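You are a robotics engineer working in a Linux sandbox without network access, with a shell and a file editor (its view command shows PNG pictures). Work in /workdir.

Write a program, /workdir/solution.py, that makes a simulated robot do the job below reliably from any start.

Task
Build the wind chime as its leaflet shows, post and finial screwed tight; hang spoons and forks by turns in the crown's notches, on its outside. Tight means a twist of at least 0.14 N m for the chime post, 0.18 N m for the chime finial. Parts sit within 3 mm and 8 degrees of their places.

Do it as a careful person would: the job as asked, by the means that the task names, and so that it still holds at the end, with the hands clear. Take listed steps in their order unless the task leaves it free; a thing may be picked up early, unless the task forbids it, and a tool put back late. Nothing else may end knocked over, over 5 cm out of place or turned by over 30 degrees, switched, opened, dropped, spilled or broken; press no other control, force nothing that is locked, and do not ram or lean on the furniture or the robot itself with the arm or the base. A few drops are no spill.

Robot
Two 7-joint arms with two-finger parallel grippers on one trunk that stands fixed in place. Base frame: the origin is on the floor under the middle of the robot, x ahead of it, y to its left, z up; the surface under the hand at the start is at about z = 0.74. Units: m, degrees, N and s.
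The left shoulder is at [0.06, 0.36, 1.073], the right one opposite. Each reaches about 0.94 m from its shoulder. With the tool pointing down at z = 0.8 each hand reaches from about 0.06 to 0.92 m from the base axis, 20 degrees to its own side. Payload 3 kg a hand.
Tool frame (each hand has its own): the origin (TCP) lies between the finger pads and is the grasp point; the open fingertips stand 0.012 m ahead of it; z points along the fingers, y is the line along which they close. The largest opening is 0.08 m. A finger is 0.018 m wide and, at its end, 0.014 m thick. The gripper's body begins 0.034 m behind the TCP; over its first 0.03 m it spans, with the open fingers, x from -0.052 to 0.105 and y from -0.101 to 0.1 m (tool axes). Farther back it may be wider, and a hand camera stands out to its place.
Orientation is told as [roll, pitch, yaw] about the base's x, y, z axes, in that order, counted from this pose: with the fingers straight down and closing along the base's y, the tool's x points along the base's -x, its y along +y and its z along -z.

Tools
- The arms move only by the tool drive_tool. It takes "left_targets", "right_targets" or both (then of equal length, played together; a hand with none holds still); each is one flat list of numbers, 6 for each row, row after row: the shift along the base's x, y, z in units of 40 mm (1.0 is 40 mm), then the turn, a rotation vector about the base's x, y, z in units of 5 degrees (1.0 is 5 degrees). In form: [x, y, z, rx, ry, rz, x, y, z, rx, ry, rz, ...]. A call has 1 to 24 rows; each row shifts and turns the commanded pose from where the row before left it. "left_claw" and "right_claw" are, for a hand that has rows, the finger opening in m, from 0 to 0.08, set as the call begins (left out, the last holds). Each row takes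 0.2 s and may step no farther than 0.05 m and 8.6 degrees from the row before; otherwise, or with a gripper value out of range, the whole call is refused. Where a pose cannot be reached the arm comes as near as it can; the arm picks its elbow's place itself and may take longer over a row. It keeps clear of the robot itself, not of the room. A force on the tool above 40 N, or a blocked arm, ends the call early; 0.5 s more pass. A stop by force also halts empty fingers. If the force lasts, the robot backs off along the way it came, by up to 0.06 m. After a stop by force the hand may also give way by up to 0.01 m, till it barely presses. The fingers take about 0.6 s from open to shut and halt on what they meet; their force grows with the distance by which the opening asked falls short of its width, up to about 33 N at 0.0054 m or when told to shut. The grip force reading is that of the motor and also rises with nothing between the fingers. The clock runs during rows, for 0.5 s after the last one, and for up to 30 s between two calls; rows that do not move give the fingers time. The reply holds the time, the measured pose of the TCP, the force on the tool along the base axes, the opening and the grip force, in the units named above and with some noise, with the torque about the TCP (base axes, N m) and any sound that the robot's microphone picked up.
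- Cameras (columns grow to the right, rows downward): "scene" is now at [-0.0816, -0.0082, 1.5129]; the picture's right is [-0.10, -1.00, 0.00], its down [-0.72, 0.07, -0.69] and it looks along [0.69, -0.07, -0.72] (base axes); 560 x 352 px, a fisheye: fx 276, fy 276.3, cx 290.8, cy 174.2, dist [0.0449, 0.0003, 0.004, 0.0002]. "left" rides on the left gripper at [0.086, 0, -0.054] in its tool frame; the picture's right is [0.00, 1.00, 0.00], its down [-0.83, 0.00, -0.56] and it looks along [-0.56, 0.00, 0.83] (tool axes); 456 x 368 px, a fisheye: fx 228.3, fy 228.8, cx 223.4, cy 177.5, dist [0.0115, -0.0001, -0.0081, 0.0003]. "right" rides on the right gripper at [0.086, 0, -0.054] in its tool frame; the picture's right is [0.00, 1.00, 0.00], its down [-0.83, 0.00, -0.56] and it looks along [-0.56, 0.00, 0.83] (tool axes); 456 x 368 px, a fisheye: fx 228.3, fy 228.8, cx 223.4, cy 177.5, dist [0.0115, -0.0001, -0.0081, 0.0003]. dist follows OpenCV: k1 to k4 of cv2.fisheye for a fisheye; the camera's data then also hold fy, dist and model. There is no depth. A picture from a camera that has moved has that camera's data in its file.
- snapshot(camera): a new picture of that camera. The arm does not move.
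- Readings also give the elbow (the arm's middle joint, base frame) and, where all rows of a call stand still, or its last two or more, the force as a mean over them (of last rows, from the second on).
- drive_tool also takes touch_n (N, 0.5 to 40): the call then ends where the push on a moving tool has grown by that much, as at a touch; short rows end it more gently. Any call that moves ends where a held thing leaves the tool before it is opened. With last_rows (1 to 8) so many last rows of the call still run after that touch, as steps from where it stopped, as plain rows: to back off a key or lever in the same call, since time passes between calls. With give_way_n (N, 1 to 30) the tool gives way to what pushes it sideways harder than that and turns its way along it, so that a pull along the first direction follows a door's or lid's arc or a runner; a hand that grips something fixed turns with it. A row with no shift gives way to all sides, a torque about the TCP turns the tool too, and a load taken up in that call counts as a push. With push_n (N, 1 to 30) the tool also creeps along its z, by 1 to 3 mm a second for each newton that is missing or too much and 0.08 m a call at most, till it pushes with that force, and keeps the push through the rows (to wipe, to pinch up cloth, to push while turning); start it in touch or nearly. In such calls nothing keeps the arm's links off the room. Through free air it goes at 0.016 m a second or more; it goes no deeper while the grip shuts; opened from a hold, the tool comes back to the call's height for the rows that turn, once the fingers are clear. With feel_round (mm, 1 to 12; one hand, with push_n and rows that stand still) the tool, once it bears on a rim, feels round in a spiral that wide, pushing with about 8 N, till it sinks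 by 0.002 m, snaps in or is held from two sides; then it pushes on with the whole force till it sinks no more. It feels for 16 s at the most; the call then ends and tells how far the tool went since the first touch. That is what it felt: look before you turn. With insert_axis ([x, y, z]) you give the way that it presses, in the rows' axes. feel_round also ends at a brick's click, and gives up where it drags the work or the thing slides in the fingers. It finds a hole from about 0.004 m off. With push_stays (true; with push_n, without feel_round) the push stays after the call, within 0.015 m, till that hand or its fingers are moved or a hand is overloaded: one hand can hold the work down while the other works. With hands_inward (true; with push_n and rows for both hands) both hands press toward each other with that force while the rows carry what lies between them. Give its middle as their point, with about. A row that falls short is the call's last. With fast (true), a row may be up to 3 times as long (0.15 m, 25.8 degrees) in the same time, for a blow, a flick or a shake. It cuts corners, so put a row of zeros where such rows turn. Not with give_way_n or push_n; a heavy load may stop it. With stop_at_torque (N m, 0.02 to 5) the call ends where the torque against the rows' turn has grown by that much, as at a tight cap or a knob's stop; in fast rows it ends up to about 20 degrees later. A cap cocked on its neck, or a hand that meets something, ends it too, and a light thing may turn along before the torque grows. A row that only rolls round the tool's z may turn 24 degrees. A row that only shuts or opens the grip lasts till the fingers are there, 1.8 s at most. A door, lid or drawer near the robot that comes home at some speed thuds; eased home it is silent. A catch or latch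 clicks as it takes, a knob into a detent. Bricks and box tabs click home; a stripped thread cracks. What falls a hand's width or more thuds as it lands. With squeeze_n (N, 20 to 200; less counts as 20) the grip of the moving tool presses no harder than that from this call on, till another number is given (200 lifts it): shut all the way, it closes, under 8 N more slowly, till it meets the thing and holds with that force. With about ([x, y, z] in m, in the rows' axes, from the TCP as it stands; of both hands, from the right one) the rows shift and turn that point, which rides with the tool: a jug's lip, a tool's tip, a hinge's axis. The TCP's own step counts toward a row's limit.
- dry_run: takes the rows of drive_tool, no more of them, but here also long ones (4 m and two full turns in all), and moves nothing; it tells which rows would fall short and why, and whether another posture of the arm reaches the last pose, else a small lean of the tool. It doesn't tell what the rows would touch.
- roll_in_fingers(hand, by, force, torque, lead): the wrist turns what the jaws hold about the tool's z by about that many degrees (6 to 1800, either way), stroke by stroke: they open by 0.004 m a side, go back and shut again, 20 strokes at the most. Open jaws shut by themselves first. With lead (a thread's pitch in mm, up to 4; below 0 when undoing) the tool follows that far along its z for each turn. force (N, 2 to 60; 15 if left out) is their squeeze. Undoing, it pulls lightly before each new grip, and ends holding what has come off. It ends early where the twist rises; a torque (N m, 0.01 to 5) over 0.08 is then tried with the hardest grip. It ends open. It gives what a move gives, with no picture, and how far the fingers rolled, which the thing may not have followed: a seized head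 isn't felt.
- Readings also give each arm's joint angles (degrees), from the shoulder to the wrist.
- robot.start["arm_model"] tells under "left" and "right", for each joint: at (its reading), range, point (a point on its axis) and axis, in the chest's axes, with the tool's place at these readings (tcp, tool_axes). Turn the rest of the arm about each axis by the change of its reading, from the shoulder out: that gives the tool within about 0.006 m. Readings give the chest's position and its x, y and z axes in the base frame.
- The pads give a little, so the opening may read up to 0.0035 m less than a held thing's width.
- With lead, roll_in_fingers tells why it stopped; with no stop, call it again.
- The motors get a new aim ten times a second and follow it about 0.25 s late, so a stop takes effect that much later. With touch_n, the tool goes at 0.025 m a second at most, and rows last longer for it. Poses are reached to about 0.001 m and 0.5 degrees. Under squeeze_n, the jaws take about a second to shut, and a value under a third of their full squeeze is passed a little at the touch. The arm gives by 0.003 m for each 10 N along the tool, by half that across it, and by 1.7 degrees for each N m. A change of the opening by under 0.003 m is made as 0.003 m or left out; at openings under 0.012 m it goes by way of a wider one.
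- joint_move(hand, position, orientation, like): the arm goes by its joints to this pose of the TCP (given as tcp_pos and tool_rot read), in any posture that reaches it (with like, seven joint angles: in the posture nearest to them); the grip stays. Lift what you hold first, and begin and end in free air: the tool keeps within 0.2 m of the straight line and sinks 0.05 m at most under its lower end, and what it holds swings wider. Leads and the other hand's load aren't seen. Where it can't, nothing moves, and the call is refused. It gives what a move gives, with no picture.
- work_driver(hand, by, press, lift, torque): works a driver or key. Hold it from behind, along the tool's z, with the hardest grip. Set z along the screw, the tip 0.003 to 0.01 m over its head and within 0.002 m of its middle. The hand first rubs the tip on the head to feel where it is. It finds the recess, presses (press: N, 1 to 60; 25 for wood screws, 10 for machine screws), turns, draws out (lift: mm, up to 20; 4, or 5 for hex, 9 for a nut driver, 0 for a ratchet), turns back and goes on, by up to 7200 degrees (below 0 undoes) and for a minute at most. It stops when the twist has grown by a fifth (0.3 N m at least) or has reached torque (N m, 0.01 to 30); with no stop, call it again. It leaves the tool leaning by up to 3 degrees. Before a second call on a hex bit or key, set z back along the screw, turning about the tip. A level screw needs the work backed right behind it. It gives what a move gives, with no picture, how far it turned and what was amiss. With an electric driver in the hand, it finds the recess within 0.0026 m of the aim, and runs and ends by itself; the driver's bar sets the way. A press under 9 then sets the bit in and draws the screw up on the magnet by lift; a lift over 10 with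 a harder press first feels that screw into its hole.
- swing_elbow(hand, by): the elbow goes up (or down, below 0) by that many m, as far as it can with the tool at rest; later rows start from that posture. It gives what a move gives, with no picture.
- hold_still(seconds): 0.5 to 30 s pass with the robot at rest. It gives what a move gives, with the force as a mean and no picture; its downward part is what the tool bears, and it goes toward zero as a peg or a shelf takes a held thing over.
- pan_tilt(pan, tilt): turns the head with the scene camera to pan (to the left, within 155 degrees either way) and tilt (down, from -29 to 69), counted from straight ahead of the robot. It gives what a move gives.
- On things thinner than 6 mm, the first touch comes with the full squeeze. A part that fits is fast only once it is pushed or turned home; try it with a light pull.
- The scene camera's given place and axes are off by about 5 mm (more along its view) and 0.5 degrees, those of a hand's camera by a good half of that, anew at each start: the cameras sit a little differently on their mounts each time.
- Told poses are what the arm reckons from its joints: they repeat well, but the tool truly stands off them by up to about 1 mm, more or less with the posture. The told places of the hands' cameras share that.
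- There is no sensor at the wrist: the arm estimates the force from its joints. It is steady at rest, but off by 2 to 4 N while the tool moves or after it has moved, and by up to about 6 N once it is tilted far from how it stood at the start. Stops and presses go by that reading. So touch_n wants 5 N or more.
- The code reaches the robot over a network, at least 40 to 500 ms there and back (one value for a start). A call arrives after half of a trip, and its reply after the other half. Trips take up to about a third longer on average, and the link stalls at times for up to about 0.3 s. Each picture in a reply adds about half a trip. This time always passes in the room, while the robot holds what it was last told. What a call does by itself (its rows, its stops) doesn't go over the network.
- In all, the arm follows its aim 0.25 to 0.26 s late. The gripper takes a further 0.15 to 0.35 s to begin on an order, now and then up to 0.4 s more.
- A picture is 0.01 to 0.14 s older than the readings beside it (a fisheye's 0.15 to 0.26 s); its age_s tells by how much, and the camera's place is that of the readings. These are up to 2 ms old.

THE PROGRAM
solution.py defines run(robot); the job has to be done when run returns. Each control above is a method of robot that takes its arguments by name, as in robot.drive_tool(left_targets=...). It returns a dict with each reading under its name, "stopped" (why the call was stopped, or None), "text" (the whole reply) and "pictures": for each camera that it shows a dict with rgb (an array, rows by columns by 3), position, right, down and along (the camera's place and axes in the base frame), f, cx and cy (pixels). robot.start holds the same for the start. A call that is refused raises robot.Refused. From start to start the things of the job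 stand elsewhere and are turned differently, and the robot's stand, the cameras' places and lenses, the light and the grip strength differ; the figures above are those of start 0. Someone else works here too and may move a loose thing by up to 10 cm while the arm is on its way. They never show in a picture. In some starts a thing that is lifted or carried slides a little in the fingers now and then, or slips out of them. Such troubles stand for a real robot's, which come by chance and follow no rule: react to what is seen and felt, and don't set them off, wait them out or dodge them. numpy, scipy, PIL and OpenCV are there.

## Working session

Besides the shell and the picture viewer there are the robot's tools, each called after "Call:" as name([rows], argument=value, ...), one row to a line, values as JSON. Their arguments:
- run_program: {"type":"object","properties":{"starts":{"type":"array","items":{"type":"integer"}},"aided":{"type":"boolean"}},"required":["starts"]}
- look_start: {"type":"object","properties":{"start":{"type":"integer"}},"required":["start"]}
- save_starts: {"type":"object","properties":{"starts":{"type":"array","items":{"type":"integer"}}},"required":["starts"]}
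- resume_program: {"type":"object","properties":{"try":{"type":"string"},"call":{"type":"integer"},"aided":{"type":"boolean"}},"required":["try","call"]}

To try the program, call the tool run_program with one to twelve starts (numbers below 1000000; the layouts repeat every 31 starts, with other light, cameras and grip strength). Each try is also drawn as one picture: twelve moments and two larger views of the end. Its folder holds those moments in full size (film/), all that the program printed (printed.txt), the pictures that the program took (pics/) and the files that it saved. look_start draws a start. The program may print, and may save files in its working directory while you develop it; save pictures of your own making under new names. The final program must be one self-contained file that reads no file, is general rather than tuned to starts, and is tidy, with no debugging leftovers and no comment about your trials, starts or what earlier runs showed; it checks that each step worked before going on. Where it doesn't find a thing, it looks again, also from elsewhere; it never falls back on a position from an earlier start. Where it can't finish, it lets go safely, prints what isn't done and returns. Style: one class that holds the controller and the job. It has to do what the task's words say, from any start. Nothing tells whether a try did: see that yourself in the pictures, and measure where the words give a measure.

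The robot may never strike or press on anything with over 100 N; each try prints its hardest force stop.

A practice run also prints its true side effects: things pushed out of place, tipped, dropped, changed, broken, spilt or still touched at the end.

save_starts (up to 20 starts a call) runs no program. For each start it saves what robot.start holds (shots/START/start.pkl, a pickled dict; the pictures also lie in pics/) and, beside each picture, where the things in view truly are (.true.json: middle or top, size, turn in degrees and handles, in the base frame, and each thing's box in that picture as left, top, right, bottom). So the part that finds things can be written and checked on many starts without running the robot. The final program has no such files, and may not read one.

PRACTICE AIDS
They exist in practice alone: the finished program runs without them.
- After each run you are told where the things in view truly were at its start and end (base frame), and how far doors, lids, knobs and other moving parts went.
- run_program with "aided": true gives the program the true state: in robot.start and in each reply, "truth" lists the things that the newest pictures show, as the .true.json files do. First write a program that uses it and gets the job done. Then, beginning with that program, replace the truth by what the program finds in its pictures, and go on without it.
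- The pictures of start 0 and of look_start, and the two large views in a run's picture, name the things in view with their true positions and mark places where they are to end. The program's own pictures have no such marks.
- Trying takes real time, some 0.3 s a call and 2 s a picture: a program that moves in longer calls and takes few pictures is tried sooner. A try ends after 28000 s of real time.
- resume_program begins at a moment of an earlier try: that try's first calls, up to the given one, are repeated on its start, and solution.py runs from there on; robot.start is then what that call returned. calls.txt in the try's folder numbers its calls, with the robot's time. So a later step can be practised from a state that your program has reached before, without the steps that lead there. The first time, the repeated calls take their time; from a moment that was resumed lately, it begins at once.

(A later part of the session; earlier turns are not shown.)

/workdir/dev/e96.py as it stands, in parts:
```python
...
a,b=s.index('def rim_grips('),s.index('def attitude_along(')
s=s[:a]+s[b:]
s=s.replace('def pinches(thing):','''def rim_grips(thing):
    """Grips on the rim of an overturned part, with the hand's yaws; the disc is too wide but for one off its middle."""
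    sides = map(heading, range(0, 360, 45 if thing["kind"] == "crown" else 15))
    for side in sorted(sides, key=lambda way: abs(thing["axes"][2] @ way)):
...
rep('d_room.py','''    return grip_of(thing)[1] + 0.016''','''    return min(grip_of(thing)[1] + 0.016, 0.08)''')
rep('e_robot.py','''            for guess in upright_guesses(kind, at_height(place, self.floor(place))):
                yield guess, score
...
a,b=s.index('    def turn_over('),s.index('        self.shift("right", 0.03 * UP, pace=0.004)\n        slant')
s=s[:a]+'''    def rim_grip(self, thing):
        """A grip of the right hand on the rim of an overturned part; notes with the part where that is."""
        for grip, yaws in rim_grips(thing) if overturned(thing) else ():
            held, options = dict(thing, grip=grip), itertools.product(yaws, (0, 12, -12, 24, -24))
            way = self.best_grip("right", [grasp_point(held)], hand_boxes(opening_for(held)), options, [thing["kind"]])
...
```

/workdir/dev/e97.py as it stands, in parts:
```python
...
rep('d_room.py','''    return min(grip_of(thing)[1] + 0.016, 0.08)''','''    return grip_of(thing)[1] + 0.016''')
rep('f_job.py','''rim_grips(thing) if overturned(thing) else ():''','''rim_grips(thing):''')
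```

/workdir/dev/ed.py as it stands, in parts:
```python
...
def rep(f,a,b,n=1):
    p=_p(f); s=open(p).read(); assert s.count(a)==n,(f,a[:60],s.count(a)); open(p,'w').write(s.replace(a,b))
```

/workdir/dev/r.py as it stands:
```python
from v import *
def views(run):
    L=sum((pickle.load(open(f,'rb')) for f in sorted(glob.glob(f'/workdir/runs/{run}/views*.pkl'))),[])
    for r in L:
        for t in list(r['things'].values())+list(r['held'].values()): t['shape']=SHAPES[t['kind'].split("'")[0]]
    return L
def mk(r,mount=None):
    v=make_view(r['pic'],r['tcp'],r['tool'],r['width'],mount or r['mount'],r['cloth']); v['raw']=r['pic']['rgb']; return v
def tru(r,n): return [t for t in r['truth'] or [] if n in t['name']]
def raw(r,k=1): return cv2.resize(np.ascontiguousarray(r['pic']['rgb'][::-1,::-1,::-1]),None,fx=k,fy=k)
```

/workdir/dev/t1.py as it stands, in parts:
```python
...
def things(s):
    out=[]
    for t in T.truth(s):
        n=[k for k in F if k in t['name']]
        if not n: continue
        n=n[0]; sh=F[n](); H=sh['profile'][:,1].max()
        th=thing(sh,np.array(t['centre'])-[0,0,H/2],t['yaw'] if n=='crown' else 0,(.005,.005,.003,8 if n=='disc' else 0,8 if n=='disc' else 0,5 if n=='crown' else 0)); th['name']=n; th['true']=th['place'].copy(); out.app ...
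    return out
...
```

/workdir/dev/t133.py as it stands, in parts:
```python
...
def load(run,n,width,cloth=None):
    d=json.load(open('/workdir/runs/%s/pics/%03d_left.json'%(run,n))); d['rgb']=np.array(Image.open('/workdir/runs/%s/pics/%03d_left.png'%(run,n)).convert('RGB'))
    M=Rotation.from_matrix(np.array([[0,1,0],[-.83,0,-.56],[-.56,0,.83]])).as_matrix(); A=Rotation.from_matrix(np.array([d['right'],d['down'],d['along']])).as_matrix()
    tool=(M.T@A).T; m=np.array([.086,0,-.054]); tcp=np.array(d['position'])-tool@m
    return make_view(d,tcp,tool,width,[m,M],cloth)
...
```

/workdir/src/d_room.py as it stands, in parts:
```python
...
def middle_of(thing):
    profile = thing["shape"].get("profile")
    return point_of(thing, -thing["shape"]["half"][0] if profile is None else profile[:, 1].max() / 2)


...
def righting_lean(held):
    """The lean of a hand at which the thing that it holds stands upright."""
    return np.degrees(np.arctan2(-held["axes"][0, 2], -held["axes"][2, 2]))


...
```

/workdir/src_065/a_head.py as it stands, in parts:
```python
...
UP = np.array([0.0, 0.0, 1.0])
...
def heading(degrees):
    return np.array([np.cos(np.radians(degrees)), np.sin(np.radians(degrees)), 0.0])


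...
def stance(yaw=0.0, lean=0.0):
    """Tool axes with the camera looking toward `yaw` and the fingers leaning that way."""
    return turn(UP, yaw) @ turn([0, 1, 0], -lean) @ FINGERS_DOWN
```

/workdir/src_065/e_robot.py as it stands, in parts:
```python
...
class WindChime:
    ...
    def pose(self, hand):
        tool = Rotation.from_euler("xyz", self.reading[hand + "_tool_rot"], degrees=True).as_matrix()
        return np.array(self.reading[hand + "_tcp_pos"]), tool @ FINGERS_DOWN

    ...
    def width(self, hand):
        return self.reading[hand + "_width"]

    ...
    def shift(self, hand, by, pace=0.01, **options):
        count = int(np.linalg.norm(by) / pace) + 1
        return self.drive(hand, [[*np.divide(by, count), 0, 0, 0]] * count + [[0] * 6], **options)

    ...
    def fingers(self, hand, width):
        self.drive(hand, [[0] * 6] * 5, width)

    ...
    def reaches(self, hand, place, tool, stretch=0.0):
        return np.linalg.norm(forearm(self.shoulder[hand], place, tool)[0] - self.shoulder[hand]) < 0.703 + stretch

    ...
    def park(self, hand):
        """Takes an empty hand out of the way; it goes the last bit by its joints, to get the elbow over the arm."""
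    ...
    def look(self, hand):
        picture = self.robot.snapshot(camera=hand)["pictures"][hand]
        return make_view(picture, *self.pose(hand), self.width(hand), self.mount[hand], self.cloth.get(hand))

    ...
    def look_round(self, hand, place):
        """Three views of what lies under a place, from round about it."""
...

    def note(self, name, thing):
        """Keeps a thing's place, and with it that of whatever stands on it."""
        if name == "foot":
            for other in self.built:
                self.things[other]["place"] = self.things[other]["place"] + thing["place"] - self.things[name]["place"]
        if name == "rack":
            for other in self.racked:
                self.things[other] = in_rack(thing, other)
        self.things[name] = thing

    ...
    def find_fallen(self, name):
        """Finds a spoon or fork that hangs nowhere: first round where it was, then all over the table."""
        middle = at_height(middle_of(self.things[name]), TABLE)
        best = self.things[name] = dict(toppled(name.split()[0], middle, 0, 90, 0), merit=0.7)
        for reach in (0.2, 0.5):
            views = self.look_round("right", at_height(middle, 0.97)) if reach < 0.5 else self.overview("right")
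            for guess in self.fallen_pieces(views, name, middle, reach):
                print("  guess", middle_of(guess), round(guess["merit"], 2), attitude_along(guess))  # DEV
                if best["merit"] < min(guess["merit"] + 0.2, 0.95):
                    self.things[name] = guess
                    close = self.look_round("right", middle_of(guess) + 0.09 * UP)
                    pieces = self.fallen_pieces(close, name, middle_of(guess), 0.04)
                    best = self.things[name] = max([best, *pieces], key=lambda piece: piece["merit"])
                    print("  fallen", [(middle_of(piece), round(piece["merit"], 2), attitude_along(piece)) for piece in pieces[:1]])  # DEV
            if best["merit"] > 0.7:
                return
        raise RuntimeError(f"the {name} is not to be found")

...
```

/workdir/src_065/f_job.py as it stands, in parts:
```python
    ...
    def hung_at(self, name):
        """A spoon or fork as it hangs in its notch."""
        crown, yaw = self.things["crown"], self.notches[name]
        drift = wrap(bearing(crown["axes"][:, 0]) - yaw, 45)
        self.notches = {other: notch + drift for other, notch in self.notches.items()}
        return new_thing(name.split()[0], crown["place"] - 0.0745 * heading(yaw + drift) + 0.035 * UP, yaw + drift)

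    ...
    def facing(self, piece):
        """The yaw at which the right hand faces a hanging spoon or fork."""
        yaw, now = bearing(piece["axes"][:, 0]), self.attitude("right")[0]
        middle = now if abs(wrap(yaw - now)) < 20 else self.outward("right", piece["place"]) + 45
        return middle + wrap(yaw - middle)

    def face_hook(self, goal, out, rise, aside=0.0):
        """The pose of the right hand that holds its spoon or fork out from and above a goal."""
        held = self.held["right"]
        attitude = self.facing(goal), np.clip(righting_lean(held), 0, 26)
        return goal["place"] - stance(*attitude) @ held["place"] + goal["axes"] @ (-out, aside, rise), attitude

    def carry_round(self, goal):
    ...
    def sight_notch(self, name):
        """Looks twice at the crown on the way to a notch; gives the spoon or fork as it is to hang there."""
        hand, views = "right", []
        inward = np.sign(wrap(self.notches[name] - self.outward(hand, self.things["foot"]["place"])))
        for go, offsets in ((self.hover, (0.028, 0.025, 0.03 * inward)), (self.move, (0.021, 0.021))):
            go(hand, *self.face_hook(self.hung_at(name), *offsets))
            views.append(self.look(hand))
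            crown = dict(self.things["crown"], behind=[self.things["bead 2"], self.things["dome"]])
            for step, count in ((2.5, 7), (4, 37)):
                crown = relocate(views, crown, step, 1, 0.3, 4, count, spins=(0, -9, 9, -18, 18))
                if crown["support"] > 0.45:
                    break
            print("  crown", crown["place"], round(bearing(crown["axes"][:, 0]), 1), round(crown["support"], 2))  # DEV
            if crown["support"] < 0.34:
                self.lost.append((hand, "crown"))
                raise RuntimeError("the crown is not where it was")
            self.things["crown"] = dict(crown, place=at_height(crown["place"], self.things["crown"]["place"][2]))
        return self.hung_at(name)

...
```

View /workdir/runs/065_start126/film.png

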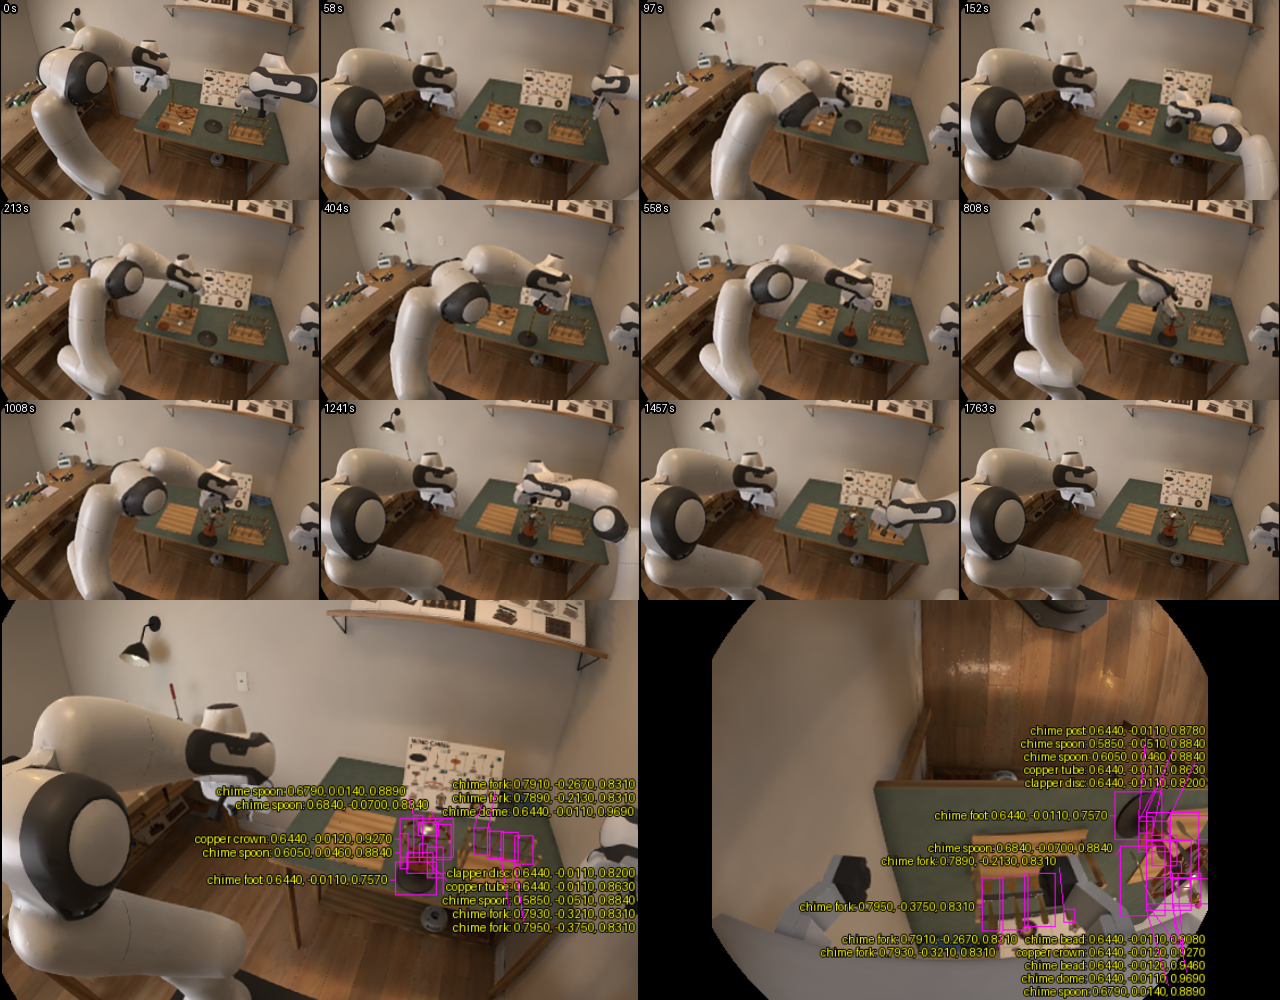

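```bash
cd /workdir; grep snapshot runs/065_start126/calls.txt | awk '$1>620 && $1<760 {printf "%s@%s ", $1,$2}'; echo; ls runs/065_start126/pics | grep png | tail -62 | tr '\n' ' '; echo; cat dev/rebuild.py | head -50; cat runs/065_start126/pics/$(ls runs/065_start126/pics | grep json | tail -1) | head -c 600
```

```text
624@1335.4 628@1341.3 631@1346.0 635@1358.5 638@1363.0 641@1367.7 656@1395.3 660@1404.2 664@1412.2 668@1417.8 672@1423.6 677@1442.5 679@1446.0 681@1449.5 686@1465.1 690@1470.8 693@1475.5 698@1486.9 701@1491.4 704@1495.9 715@1522.7 719@1531.7 723@1539.6 727@1545.4 731@1550.9 736@1569.2 740@1575.0 743@1579.7 747@1590.3 751@1596.0 754@1600.5 758@1611.4 
613_right.png 615_right.png 630_right.png 632_right.png 633_right.png 642_right.png 650_right.png 654_right.png 658_right.png 662_right.png 666_right.png 672_right.png 674_right.png 676_right.png 681_right.png 685_right.png 688_right.png 692_right.png 695_right.png 698_right.png 714_right.png 718_right.png 722_right.png 726_right.png 730_right.png 735_right.png 737_right.png 739_right.png 745_right.png 749_right.png 752_right.png 757_right.png 760_right.png 763_right.png 774_right.png 778_right.png 783_right.png 787_right.png 791_right.png 796_right.png 800_right.png 803_right.png 807_right.png 811_right.png 814_right.png 818_right.png 820_right.png 822_right.png 833_right.png 837_right.png 841_right.png 845_right.png 849_right.png 854_right.png 856_right.png 858_right.png 864_right.png 868_right.png 871_right.png 876_right.png 879_right.png 882_right.png 
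import sys,json,os; sys.path.insert(0,'/workdir/dev')
from r import *
from PIL import Image
import io, contextlib
CASES={118:dict(survey=[13,16,20,23,25,34,38,41,45,48],right=[94,96,99,103],left=[131,134,136,140],foot0=(.824,-.085),foot=(.607,-.029)),
       122:dict(survey=[13,16,20,23,25,34,37,41,45,48],right=[94,98,102,107],left=[137,139,141,146],foot0=(.831,-.165),foot=(.604,-.140))}
def controller(s):
    class R: start=pickle.load(open('/workdir/shots/%d/start.pkl'%s,'rb')); Refused=KeyError
    c=WindChime(R); c.nominal={h:list(c.mount[h]) for h in SIDE}; c.queue=[]
    def look(hand,n=None,width=.08):
        n=n or c.queue.pop(0); f='/workdir/runs/054_start%d/pics/%03d_%s'%(s,n,hand)
        d=json.load(open(f+'.json')); d['rgb']=np.array(Image.open(f+'.png').convert('RGB'))
        m,M=c.nominal[hand]; A=Rotation.from_matrix(np.array([d['right'],d['down'],d['along']])).as_matrix()
        tool=(M.T@A).T
        return make_view(d,np.array(d['position'])-tool@m,tool,width,c.mount[hand],c.cloth.get(hand))
    c.look=look
    for n in ('move','park','hover'): setattr(c,n,lambda *a,**k:None)
    return c
def loaded(s):
    c=controller(s); c.__dict__.update(pickle.load(open('/workdir/tmp/st%d.pkl'%s,'rb')))
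    for t in c.things.values(): t['shape']=SHAPES[t['kind']]
    return c
if __name__=='__main__':
    s=int(sys.argv[1]); C=CASES[s]; c=controller(s)
    with contextlib.redirect_stdout(io.StringIO()):
        c.queue=list(C['survey']); c.survey()
        c.queue=list(C['right']); a=c.study_foot('right')
        c.things['foot']=new_thing('foot',(*C['foot'],TABLE)); c.queue=list(C['left']); b=c.study_foot('left')
    print(a,b,{n:t['place'].round(3).tolist() for n,t in c.things.items() if n not in SLOTS})
    for n in ('post','tube'): c.things['peg of the '+n]=new_thing('peg',c.things[n]['place'])
    for n in (list(SEATS) if s==118 else ['post','disc','tube','bead 1']): c.build_in(n)
    for v in c.views['left']+c.views['right']: v['colours']={}
    pickle.dump({k:v for k,v in c.__dict__.items() if k not in ('robot','reading','look','move','park','hover','queue','nominal')},open('/workdir/tmp/st%d.pkl'%s,'wb'))
{"position": [0.5889, 0.1431, 1.0076], "right": [0.1795, 0.9838, 0.0044], "down": [0.8128, -0.1507, 0.5628], "along": [0.5542, -0.0975, -0.8266], "f": 228.3, "cx": 223.4, "cy": 177.5, "fy": 228.8, "dist": [0.0115, -0.0001, -0.0081, 0.0003], "model": "fisheye", "age_s": 0.249}
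```

```bash
cd /workdir; cat > dev/sheet.py <<'E'
import sys,cv2,numpy as np,glob,json
run=sys.argv[1]; ns=[int(a) for a in sys.argv[2:]]; L=[]
for n in ns:
    f=glob.glob('/workdir/runs/%s/pics/%03d_*.png'%(run,n))[0]
    im=np.ascontiguousarray(cv2.imread(f)[::-1,::-1]); cv2.putText(im,str(n),(5,20),0,0.7,(0,255,255),2); L.append(im)
while len(L)%3: L.append(0*L[0])
cv2.imwrite('/workdir/tmp/a.png',np.vstack([np.hstack(L[i:i+3]) for i in range(0,len(L),3)]))
E
grep -c snapshot runs/065_start126/calls.txt; ls runs/065_start126/pics | grep -c png; paste <(grep snapshot runs/065_start126/calls.txt | awk '{print $1"@"$2}' | tail -52) <(ls runs/065_start126/pics | grep png | tail -52) | head -30 | tr '\n\t' '  '; python dev/sheet.py 065_start126 672 674 676 681 685 688 692 695 698
```

```text
181
184
610@1294.8 666_right.png 615@1313.1 672_right.png 617@1316.6 674_right.png 619@1320.1 676_right.png 624@1335.4 681_right.png 628@1341.3 685_right.png 631@1346.0 688_right.png 635@1358.5 692_right.png 638@1363.0 695_right.png 641@1367.7 698_right.png 656@1395.3 714_right.png 660@1404.2 718_right.png 664@1412.2 722_right.png 668@1417.8 726_right.png 672@1423.6 730_right.png 677@1442.5 735_right.png 679@1446.0 737_right.png 681@1449.5 739_right.png 686@1465.1 745_right.png 690@1470.8 749_right.png 693@1475.5 752_right.png 698@1486.9 757_right.png 701@1491.4 760_right.png 704@1495.9 763_right.png 715@1522.7 774_right.png 719@1531.7 778_right.png 723@1539.6 783_right.png 727@1545.4 787_right.png 731@1550.9 791_right.png 736@1569.2 796_right.png 
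```

View /workdir/tmp/a.png

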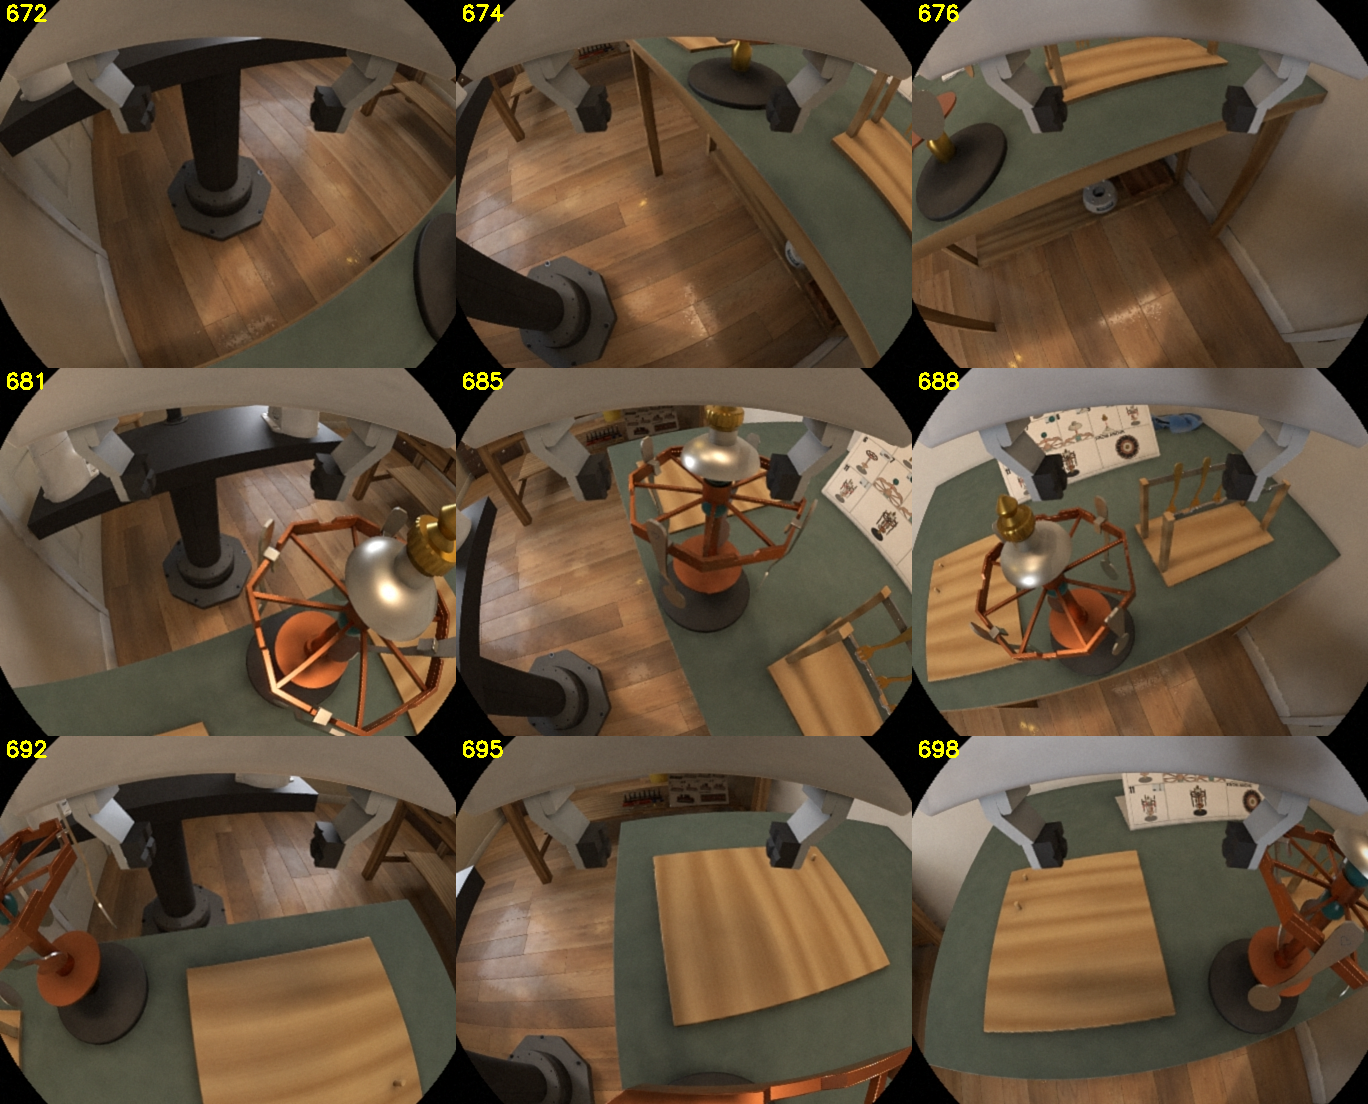

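```bash
cd /workdir; paste <(grep snapshot runs/065_start126/calls.txt | awk '{print $1"@"$2}' | tail -76) <(ls runs/065_start126/pics | grep png | tail -76) | head -25 | tr '\n\t' '  '; python dev/sheet.py 065_start126 613 615 630 632 633 642 650 654 658;  sed -n '555,600p' runs/065_start126/calls.txt | awk '{printf "%s:%s:%s ", $1,$2,substr($4,1,4)}'
```

```text
497@1105.9 550_right.png 499@1108.3 552_right.png 515@1135.9 569_right.png 517@1137.6 571_right.png 518@1138.1 572_right.png 526@1150.1 580_right.png 530@1155.0 584_right.png 532@1156.4 586_right.png 534@1158.8 588_right.png 545@1178.3 599_right.png 547@1180.0 602_right.png 548@1180.5 603_right.png 553@1189.3 608_right.png 556@1194.9 611_right.png 558@1196.7 613_right.png 560@1199.2 615_right.png 575@1231.9 630_right.png 577@1235.0 632_right.png 578@1235.5 633_right.png 586@1247.5 642_right.png 594@1266.8 650_right.png 598@1275.7 654_right.png 602@1283.6 658_right.png 606@1289.3 662_right.png 610@1294.8 666_right.png 555:1194.8:driv 556:1194.9:snap 557:1196.7:driv 558:1196.7:snap 559:1199.1:driv 560:1199.2:snap 561:1200.6:driv 562:1201.7:driv 563:1203.5:driv 564:1205.3:driv 565:1207.1:driv 566:1208.4:driv 567:1209.6:driv 568:1215.0:driv 569:1216.0:driv 570:1218.8:driv 571:1221.6:driv 572:1225.6:driv 573:1229.5:driv 574:1231.8:driv 575:1231.9:snap 576:1234.9:driv 577:1235.0:snap 578:1235.5:snap 579:1237.9:driv 580:1238.9:driv 581:1239.9:driv 582:1240.8:driv 583:1243.8:driv 584:1245.8:driv 585:1247.4:driv 586:1247.5:snap 587:1248.8:driv 588:1254.2:driv 589:1256.3:driv 590:1257.9:join 591:1263.3:driv 592:1265.5:driv 593:1266.7:driv 594:1266.8:snap 595:1272.2:driv 596:1274.4:driv 597:1275.6:driv 598:1275.7:snap 599:1277.2:driv 600:1282.6:driv 
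```

View /workdir/tmp/a.png

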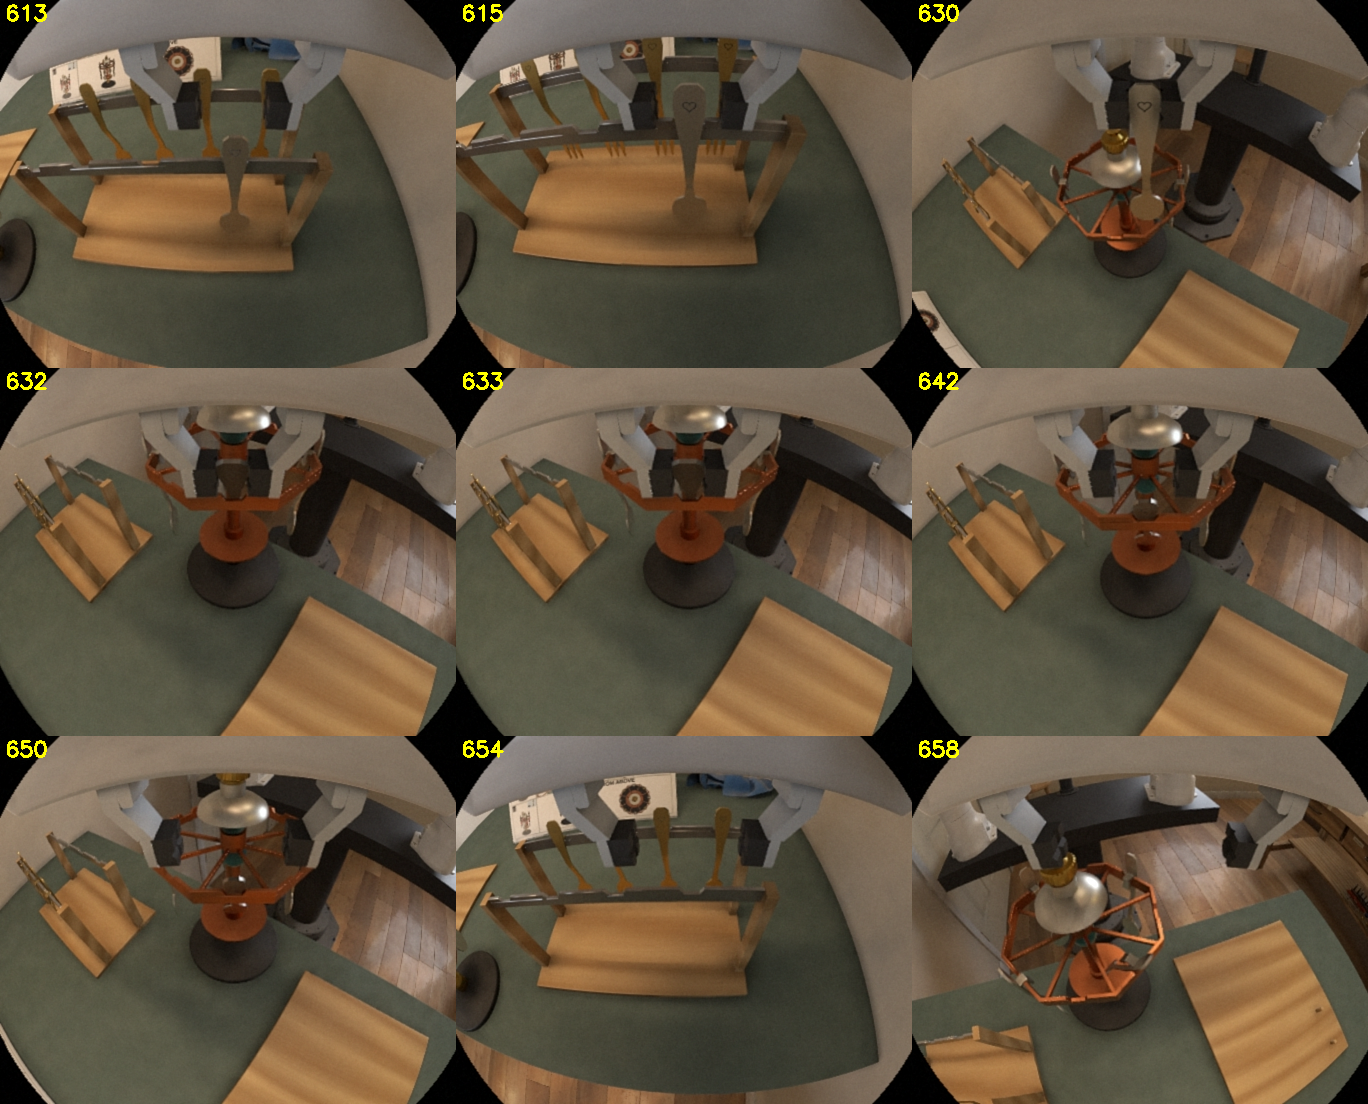

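```bash
cd /workdir; paste <(grep snapshot runs/065_start128/calls.txt | awk '{print $1"@"$2}' ) <(ls runs/065_start128/pics | grep png | sort -n | tail -n +4) | awk -F@ '$1>800 && $1<1000' | sed 's/_right.png//; s/_left.png/L/' | tr '\n\t' '  '; tail -1 runs/065_start128/calls.txt
```

```text
802@1761.3 864 805@1768.5 867 809@1775.0 871 812@1780.0 874 817@1801.7 879 819@1805.6 881 821@1809.5 883 825@1819.3 888 827@1823.3 890 829@1827.2 892 834@1845.2 897 836@1849.1 899 838@1853.0 901 847@1881.0 910 851@1889.3 914 854@1896.5 917 858@1902.9 921 861@1908.0 924 866@1930.0 930 868@1934.0 932 870@1937.9 934 874@1948.6 938 876@1952.5 940 878@1956.4 942 882@1971.9 946 884@1975.8 948 886@1979.8 950 892@1999.9 956 895@2003.8 959 898@2007.7 962 901@2023.5 966 903@2027.5 968 905@2031.4 970 909@2049.8 974 912@2054.9 977 914@2058.9 979 919@2071.3 984 922@2076.6 987 925@2081.7 990 932@2096.5 997 936@2104.8 1001 939@2111.9 1004 943@2118.4 1008 947@2124.7 1012 952@2146.4 1018 954@2150.3 1020 956@2154.3 1022 960@2164.9 1026 962@2168.9 1028 964@2172.8 1030 968@2185.2 1034 970@2189.2 1036 972@2193.1 1038 978@2211.8 1044 981@2215.5 1047 984@2219.4 1050 987@2234.9 1053 989@2238.8 1055 991@2242.8 1057 995@2260.6 1062 998@2265.8 1065 1251 2861.0 s joint_move
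```

```bash
cd /workdir; paste <(grep snapshot runs/065_start128/calls.txt | awk '{print $1"@"$2}' ) <(ls runs/065_start128/pics | grep png | sort -n | tail -n +4) | awk -F@ '$1>730 && $1<803' | sed 's/_right.png//; s/_left.png/L/' | tr '\n\t' '  '
```

```text
732@1623.1 792 749@1659.8 810 751@1661.9 812 752@1662.7 813 757@1672.7 818 763@1684.4 824 765@1686.7 826 767@1689.6 828 779@1718.6 840 781@1720.7 842 782@1721.5 843 790@1734.8 852 798@1752.8 860 802@1761.3 864 
```

```bash
cd /workdir; python dev/sheet.py 065_start128 824 826 828 840 842 852 860 864 874; sed -n '767,792p' runs/065_start128/calls.txt | awk '{printf "%s:%s:%s ", $1,$2,substr($4,1,4)}'
```

```text
767:1689.6:snap 768:1691.1:driv 769:1693.3:driv 770:1695.2:driv 771:1697.2:driv 772:1698.7:driv 773:1704.1:driv 774:1705.7:driv 775:1711.2:driv 776:1715.0:driv 777:1716.8:driv 778:1718.3:driv 779:1718.6:snap 780:1720.5:driv 781:1720.7:snap 782:1721.5:snap 783:1724.0:driv 784:1725.2:driv 785:1726.3:driv 786:1727.7:driv 787:1730.8:driv 788:1732.8:driv 789:1734.5:driv 790:1734.8:snap 791:1736.5:driv 792:1742.1:driv 
```

View /workdir/tmp/a.png

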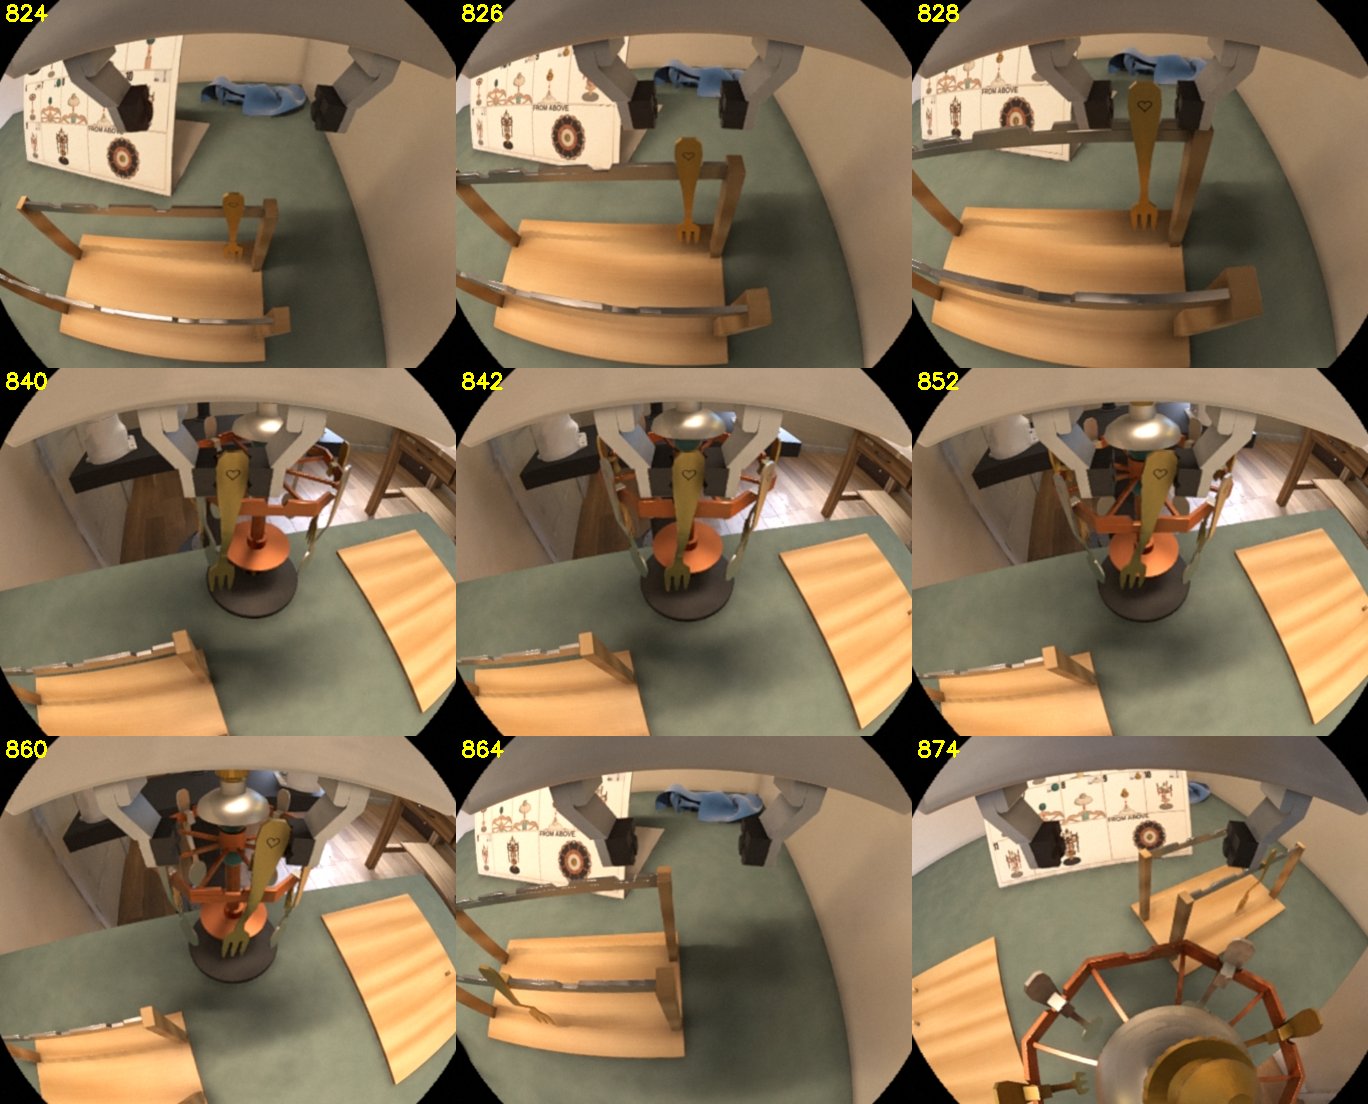

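```bash
cd /workdir; cat > dev/zoom.py <<'E'
import sys,cv2,numpy as np,glob
L=[]
for a in sys.argv[1:]:
    run,n=a.split(':'); f=glob.glob('/workdir/runs/%s/pics/%03d_*.png'%(run,int(n)))[0]
    im=cv2.resize(np.ascontiguousarray(cv2.imread(f)[::-1,::-1][55:235,180:310]),None,fx=2.6,fy=2.6,interpolation=cv2.INTER_CUBIC)
    im=np.clip(255*(im/255.)**0.7,0,255).astype(np.uint8); cv2.putText(im,n,(5,20),0,0.7,(0,255,255),2); L.append(im)
while len(L)%4: L.append(0*L[0])
cv2.imwrite('/workdir/tmp/a.png',np.vstack([np.hstack(L[i:i+4]) for i in range(0,len(L),4)]))
E
R=065_start128; python dev/zoom.py $R:792 $R:810 $R:813 $R:818 $R:828 $R:840 $R:852 $R:860
```

```text
(no output)
```

View /workdir/tmp/a.png

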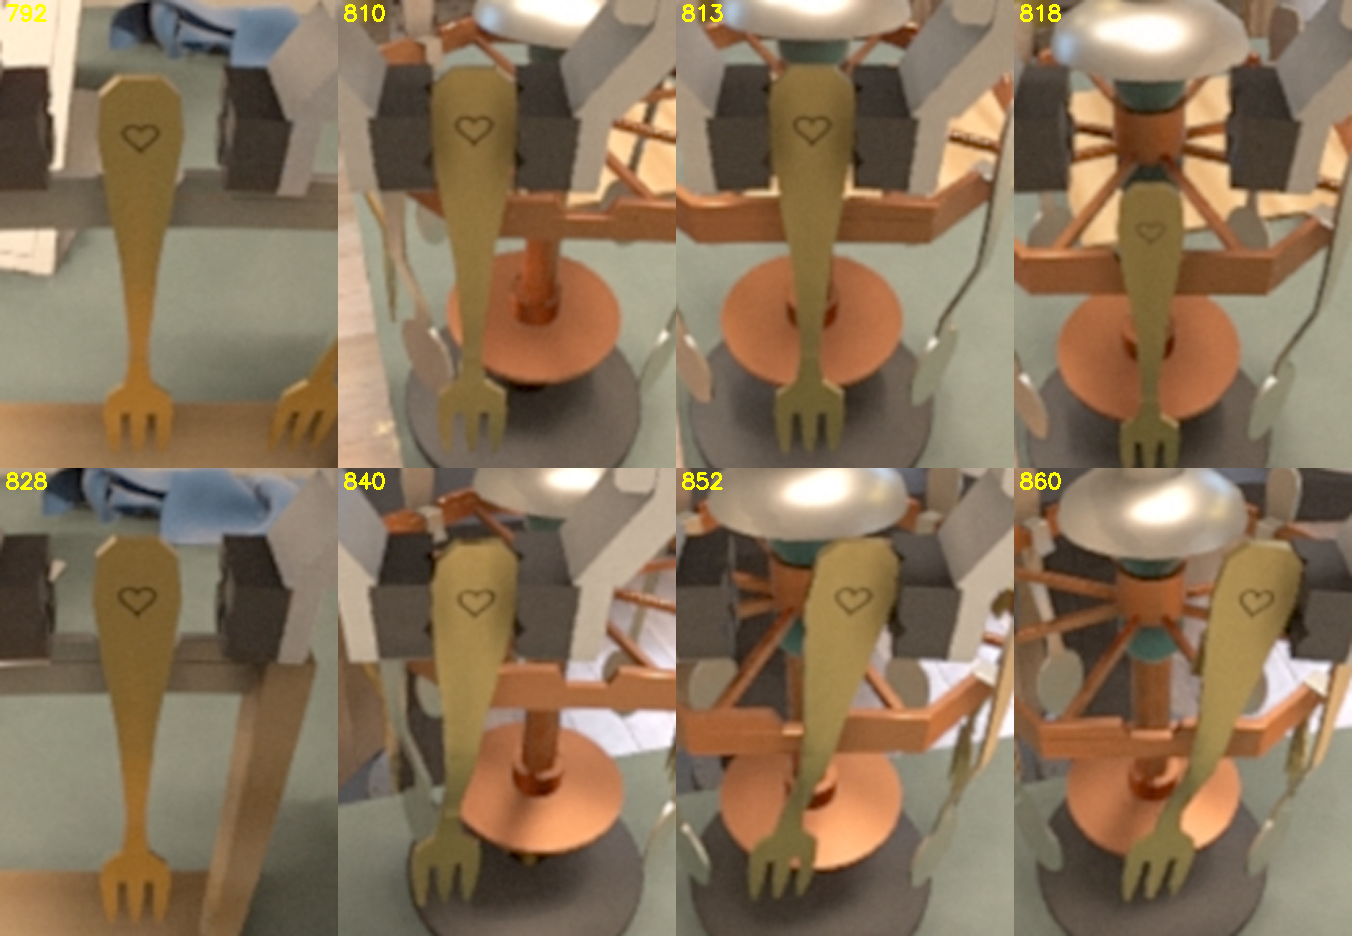

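```bash
cd /workdir; sed -n '641,657p' runs/065_start126/calls.txt | awk '{printf "%s:%s:%s ", $1,$2,substr($4,1,4)}'; echo; sed -n '704,716p;808,826p' runs/065_start126/calls.txt | awk '{printf "%s:%s:%s ", $1,$2,substr($4,1,4)}'; echo; for n in 692 695 698 757 760 763 879 882; do python -c "
import json;d=json.load(open('runs/065_start126/pics/${n}_right.json'));print($n,d['position'],d['along'])"; done; grep -rh "leant on" runs/*/log.txt | sed 's/.*>> [0-9]* //' | cut -c1-200 | sort | uniq -c | sort -rn | head -8
```

```text
641:1367.7:snap 642:1370.0:driv 643:1373.2:driv 644:1374.5:driv 645:1375.3:driv 646:1376.2:driv 647:1377.8:driv 648:1379.6:driv 649:1380.6:driv 650:1382.2:driv 651:1385.5:join 652:1386.5:driv 653:1391.8:driv 654:1394.0:driv 655:1395.2:driv 656:1395.3:snap 657:1400.8:driv 
704:1495.9:snap 705:1500.7:driv 706:1504.0:driv 707:1506.3:driv 708:1508.0:driv 709:1509.8:driv 710:1512.9:join 711:1513.9:driv 712:1519.3:driv 713:1521.5:driv 714:1522.6:driv 715:1522.7:snap 716:1528.2:driv 808:1724.0:driv 809:1724.1:snap 810:1729.5:driv 811:1734.9:driv 812:1736.5:driv 813:1737.7:driv 814:1737.8:snap 815:1741.2:driv 816:1742.2:driv 817:1742.3:snap 818:1743.4:driv 819:1746.8:driv 820:1746.8:snap 821:1750.3:driv 822:1753.6:driv 823:1755.9:driv 824:1757.7:driv 825:1759.5:driv 826:1762.7:join 
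692 [0.7407, 0.1416, 0.9859] [-0.555, 0.0992, -0.826]
695 [0.6389, 0.0685, 0.9652] [0.0931, 0.5573, -0.825]
698 [0.582, 0.1506, 1.0068] [0.5527, -0.0978, -0.8276]
757 [0.7446, 0.135, 0.9887] [-0.5526, 0.104, -0.8269]
760 [0.6445, 0.0623, 0.9692] [0.0997, 0.5459, -0.8319]
763 [0.589, 0.1429, 1.0088] [0.5514, -0.1047, -0.8277]
879 [0.6454, 0.0634, 0.9679] [0.1032, 0.5511, -0.828]
882 [0.5889, 0.1431, 1.0076] [0.5542, -0.0975, -0.8266]
     12 the right forearm leant on something, up to 8 N
      9 the right forearm leant on something, up to 46 N
      8 the right forearm leant on something, up to 9 N
      6 the right forearm leant on something, up to 6 N
      6 the right forearm leant on something, up to 13 N
      6 the right forearm leant on something, up to 12 N
      5 the right forearm leant on something, up to 7 N
      5 the right forearm leant on something, up to 17 N
```

```bash
cd /workdir/dev; python - <<'E'
from ed import rep
rep('f_job.py','''        """The pose of the right hand that holds its spoon or fork out from and above a goal."""
        held = self.held["right"]
        attitude = self.facing(goal), np.clip(righting_lean(held), 0, 26)
        return goal["place"] - stance(*attitude) @ held["place"] + goal["axes"] @ (-out, aside, rise), attitude
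''','''        """The pose of the right hand that holds its spoon or fork out from and above a goal, upright if in reach."""
        held = self.held["right"]
        for less in range(0, 13, 2):
            attitude = self.facing(goal), np.clip(righting_lean(held), 0, 26) - less
            place = goal["place"] - stance(*attitude) @ held["place"] + goal["axes"] @ (-out, aside, rise)
            if self.reaches("right", place, stance(*attitude), -0.003 * (out > 0)):
                break
        return place, attitude
''')
rep('f_job.py','''        for go, offsets in ((self.hover, (0.028, 0.025, 0.03 * inward)), (self.move, (0.021, 0.021))):
            go(hand, *self.face_hook(self.hung_at(name), *offsets))
''','''        for offsets in ((0.028, 0.025, 0.03 * inward), (0.021, 0.021)):
            place, attitude = self.face_hook(self.hung_at(name), *offsets)
            beside = np.linalg.norm(self.pose(hand)[0] - place) < 0.07  # from higher up it would get inside the rim
            (self.hover if not views else self.move if beside else self.travel)(hand, place, attitude)
''')
rep('e_robot.py','''    def note(self, name, thing):
''','''    def look_beside_chime(self, place):
        """Like look_round, by the hand that need not reach across the chime."""
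        if place[1] < self.things["foot"]["place"][1]:
            return self.look_round("right", place)
        self.park("right")
        views = self.look_round("left", place)
        self.park("left")
        return views

    def note(self, name, thing):
''')
rep('e_robot.py','''close = self.look_round("right", middle_of(guess) + 0.09 * UP)''','''close = self.look_beside_chime(middle_of(guess) + 0.09 * UP)''')
E
cat > x12.py <<'E'
def _script(c):
    h = 'right'
    print('w', c.width(h), c.pose(h)[0], c.reading['right_wrist_force'])
    c.look(h)
    c.fingers(h, c.width(h) + 0.014); c.look(h)
    c.shift(h, -0.004 * UP, pace=0.002, touch_n=5); c.look(h)
    c.shift(h, 0.034 * UP - 0.01 * heading(c.attitude(h)[0])); c.look(h)
E
cd ..; dev/build.sh dev dev/x12.py
```

```text
2482 solution.py
```

Call:
resume_program(try="065_start128", call=787)

```text
start 128: the program ran to its end; ended at 1738 s after 9 calls; force stops 0; side effects: chime fork3 is still touched; picture: runs/066_start128/film.png
truly, at the start (base frame, m): chime foot middle [0.781, -0.027, 0.757], turned -145.0 degrees; clapper disc middle [0.619, 0.351, 0.755], turned -4.0 degrees; copper tube middle [0.824, 0.323, 0.783], turned -88.0 degrees; chime bead middle [0.761, 0.423, 0.75], turned 64.0 degrees; copper crown middle [0.853, 0.199, 0.757], turned -88.0 degrees; chime bead middle [0.66, 0.218, 0.758], turned -88.0 degrees; chime dome middle [0.724, 0.17, 0.761], turned -88.0 degrees; chime spoon middle [0.774, -0.214, 0.831], turned -90.0 degrees; chime fork middle [0.854, -0.241, 0.831], turned -90.0 degrees; chime spoon middle [0.774, -0.268, 0.831], turned -90.0 degrees; chime fork middle [0.855, -0.295, 0.831], turned -90.0 degrees; chime spoon middle [0.775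, -0.322, 0.831], turned -90.0 degrees; chime fork middle [0.855, -0.349, 0.831], turned -90.0 degrees; chime spoon middle [0.775, -0.376, 0.831], turned -90.0 degrees; chime fork middle [0.856, -0.403, 0.831], turned -90.0 degrees; chime post middle [0.894, 0.325, 0.864], turned -88.0 degrees
truly, at the end (base frame, m): chime foot middle [0.646, -0.049, 0.757], turned -157.0 degrees; clapper disc middle [0.646, -0.048, 0.82], turned -87.0 degrees; copper tube middle [0.646, -0.049, 0.863], turned -178.0 degrees; chime bead middle [0.646, -0.049, 0.946], turned 22.0 degrees; copper crown middle [0.646, -0.049, 0.927], turned -103.0 degrees; chime bead middle [0.646, -0.048, 0.908], turned -121.0 degrees; chime dome middle [0.646, -0.048, 0.969], turned -105.0 degrees; chime spoon middle [0.609, 0.011, 0.884], turned -149.0 degrees; chime fork middle [0.663, 0.02, 0.884], turned 169.0 degrees; chime spoon middle [0.587, -0.085, 0.884], turned -58.0 degrees; chime fork middle [0.577, -0.033, 0.884], turned -103.0 degrees; chime spoon middle [0.681, -0.108, 0.884], turned 31.0 degrees; chime fork middle [0.63, -0.117, 0.884], turned -12.0 degrees; chime spoon middle [0.706, -0.011, 0.884], turned 122.0 degrees; chime fork middle [0.723, -0.068, 0.917], turned 87.0 degrees; chime post middle [0.646, -0.049, 0.878], turned -137.0 degrees

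END cpu 0
```

```bash
cd /workdir; grep -v view runs/066_start128/log.txt | cut -c1-170; ls runs/066_start128/pics | grep png | tr '\n' ' '; R=066_start128; python dev/zoom.py $(ls runs/$R/pics | grep right.png | tail -4 | sed "s/_right.png//; s/^/$R:/")
```

```text
w 0.0138 [ 0.7182 -0.0637  0.9468] [0.5, -0.6, -1.2]
      .2 drive r t1734 [0.7183, -0.0639, 0.9471] [0.3, -1.7, 166.7] F [1.3, -1.3, -0.6] Tz 0.33 w 0.0278 0.0 q -1 44 35 79 -25 66 -130
      .4 drive r t1736 [0.7183, -0.064, 0.9438] [0.2, -1.7, 166.7] F [0.5, -1.6, 2.7] Tz 0.32 w 0.0278 0.0 q -1 45 35 79 -25 66 -130
      .6 drive r t1738 [0.7285, -0.0661, 0.9767] [0.3, -1.8, 166.7] F [0.6, -0.1, -0.9] Tz 0.02 w 0.0278 0.1 q -1 44 35 74 -24 71 -131
851_left.png 852_right.png 853_right.png 855_right.png 857_right.png 859_right.png 
```

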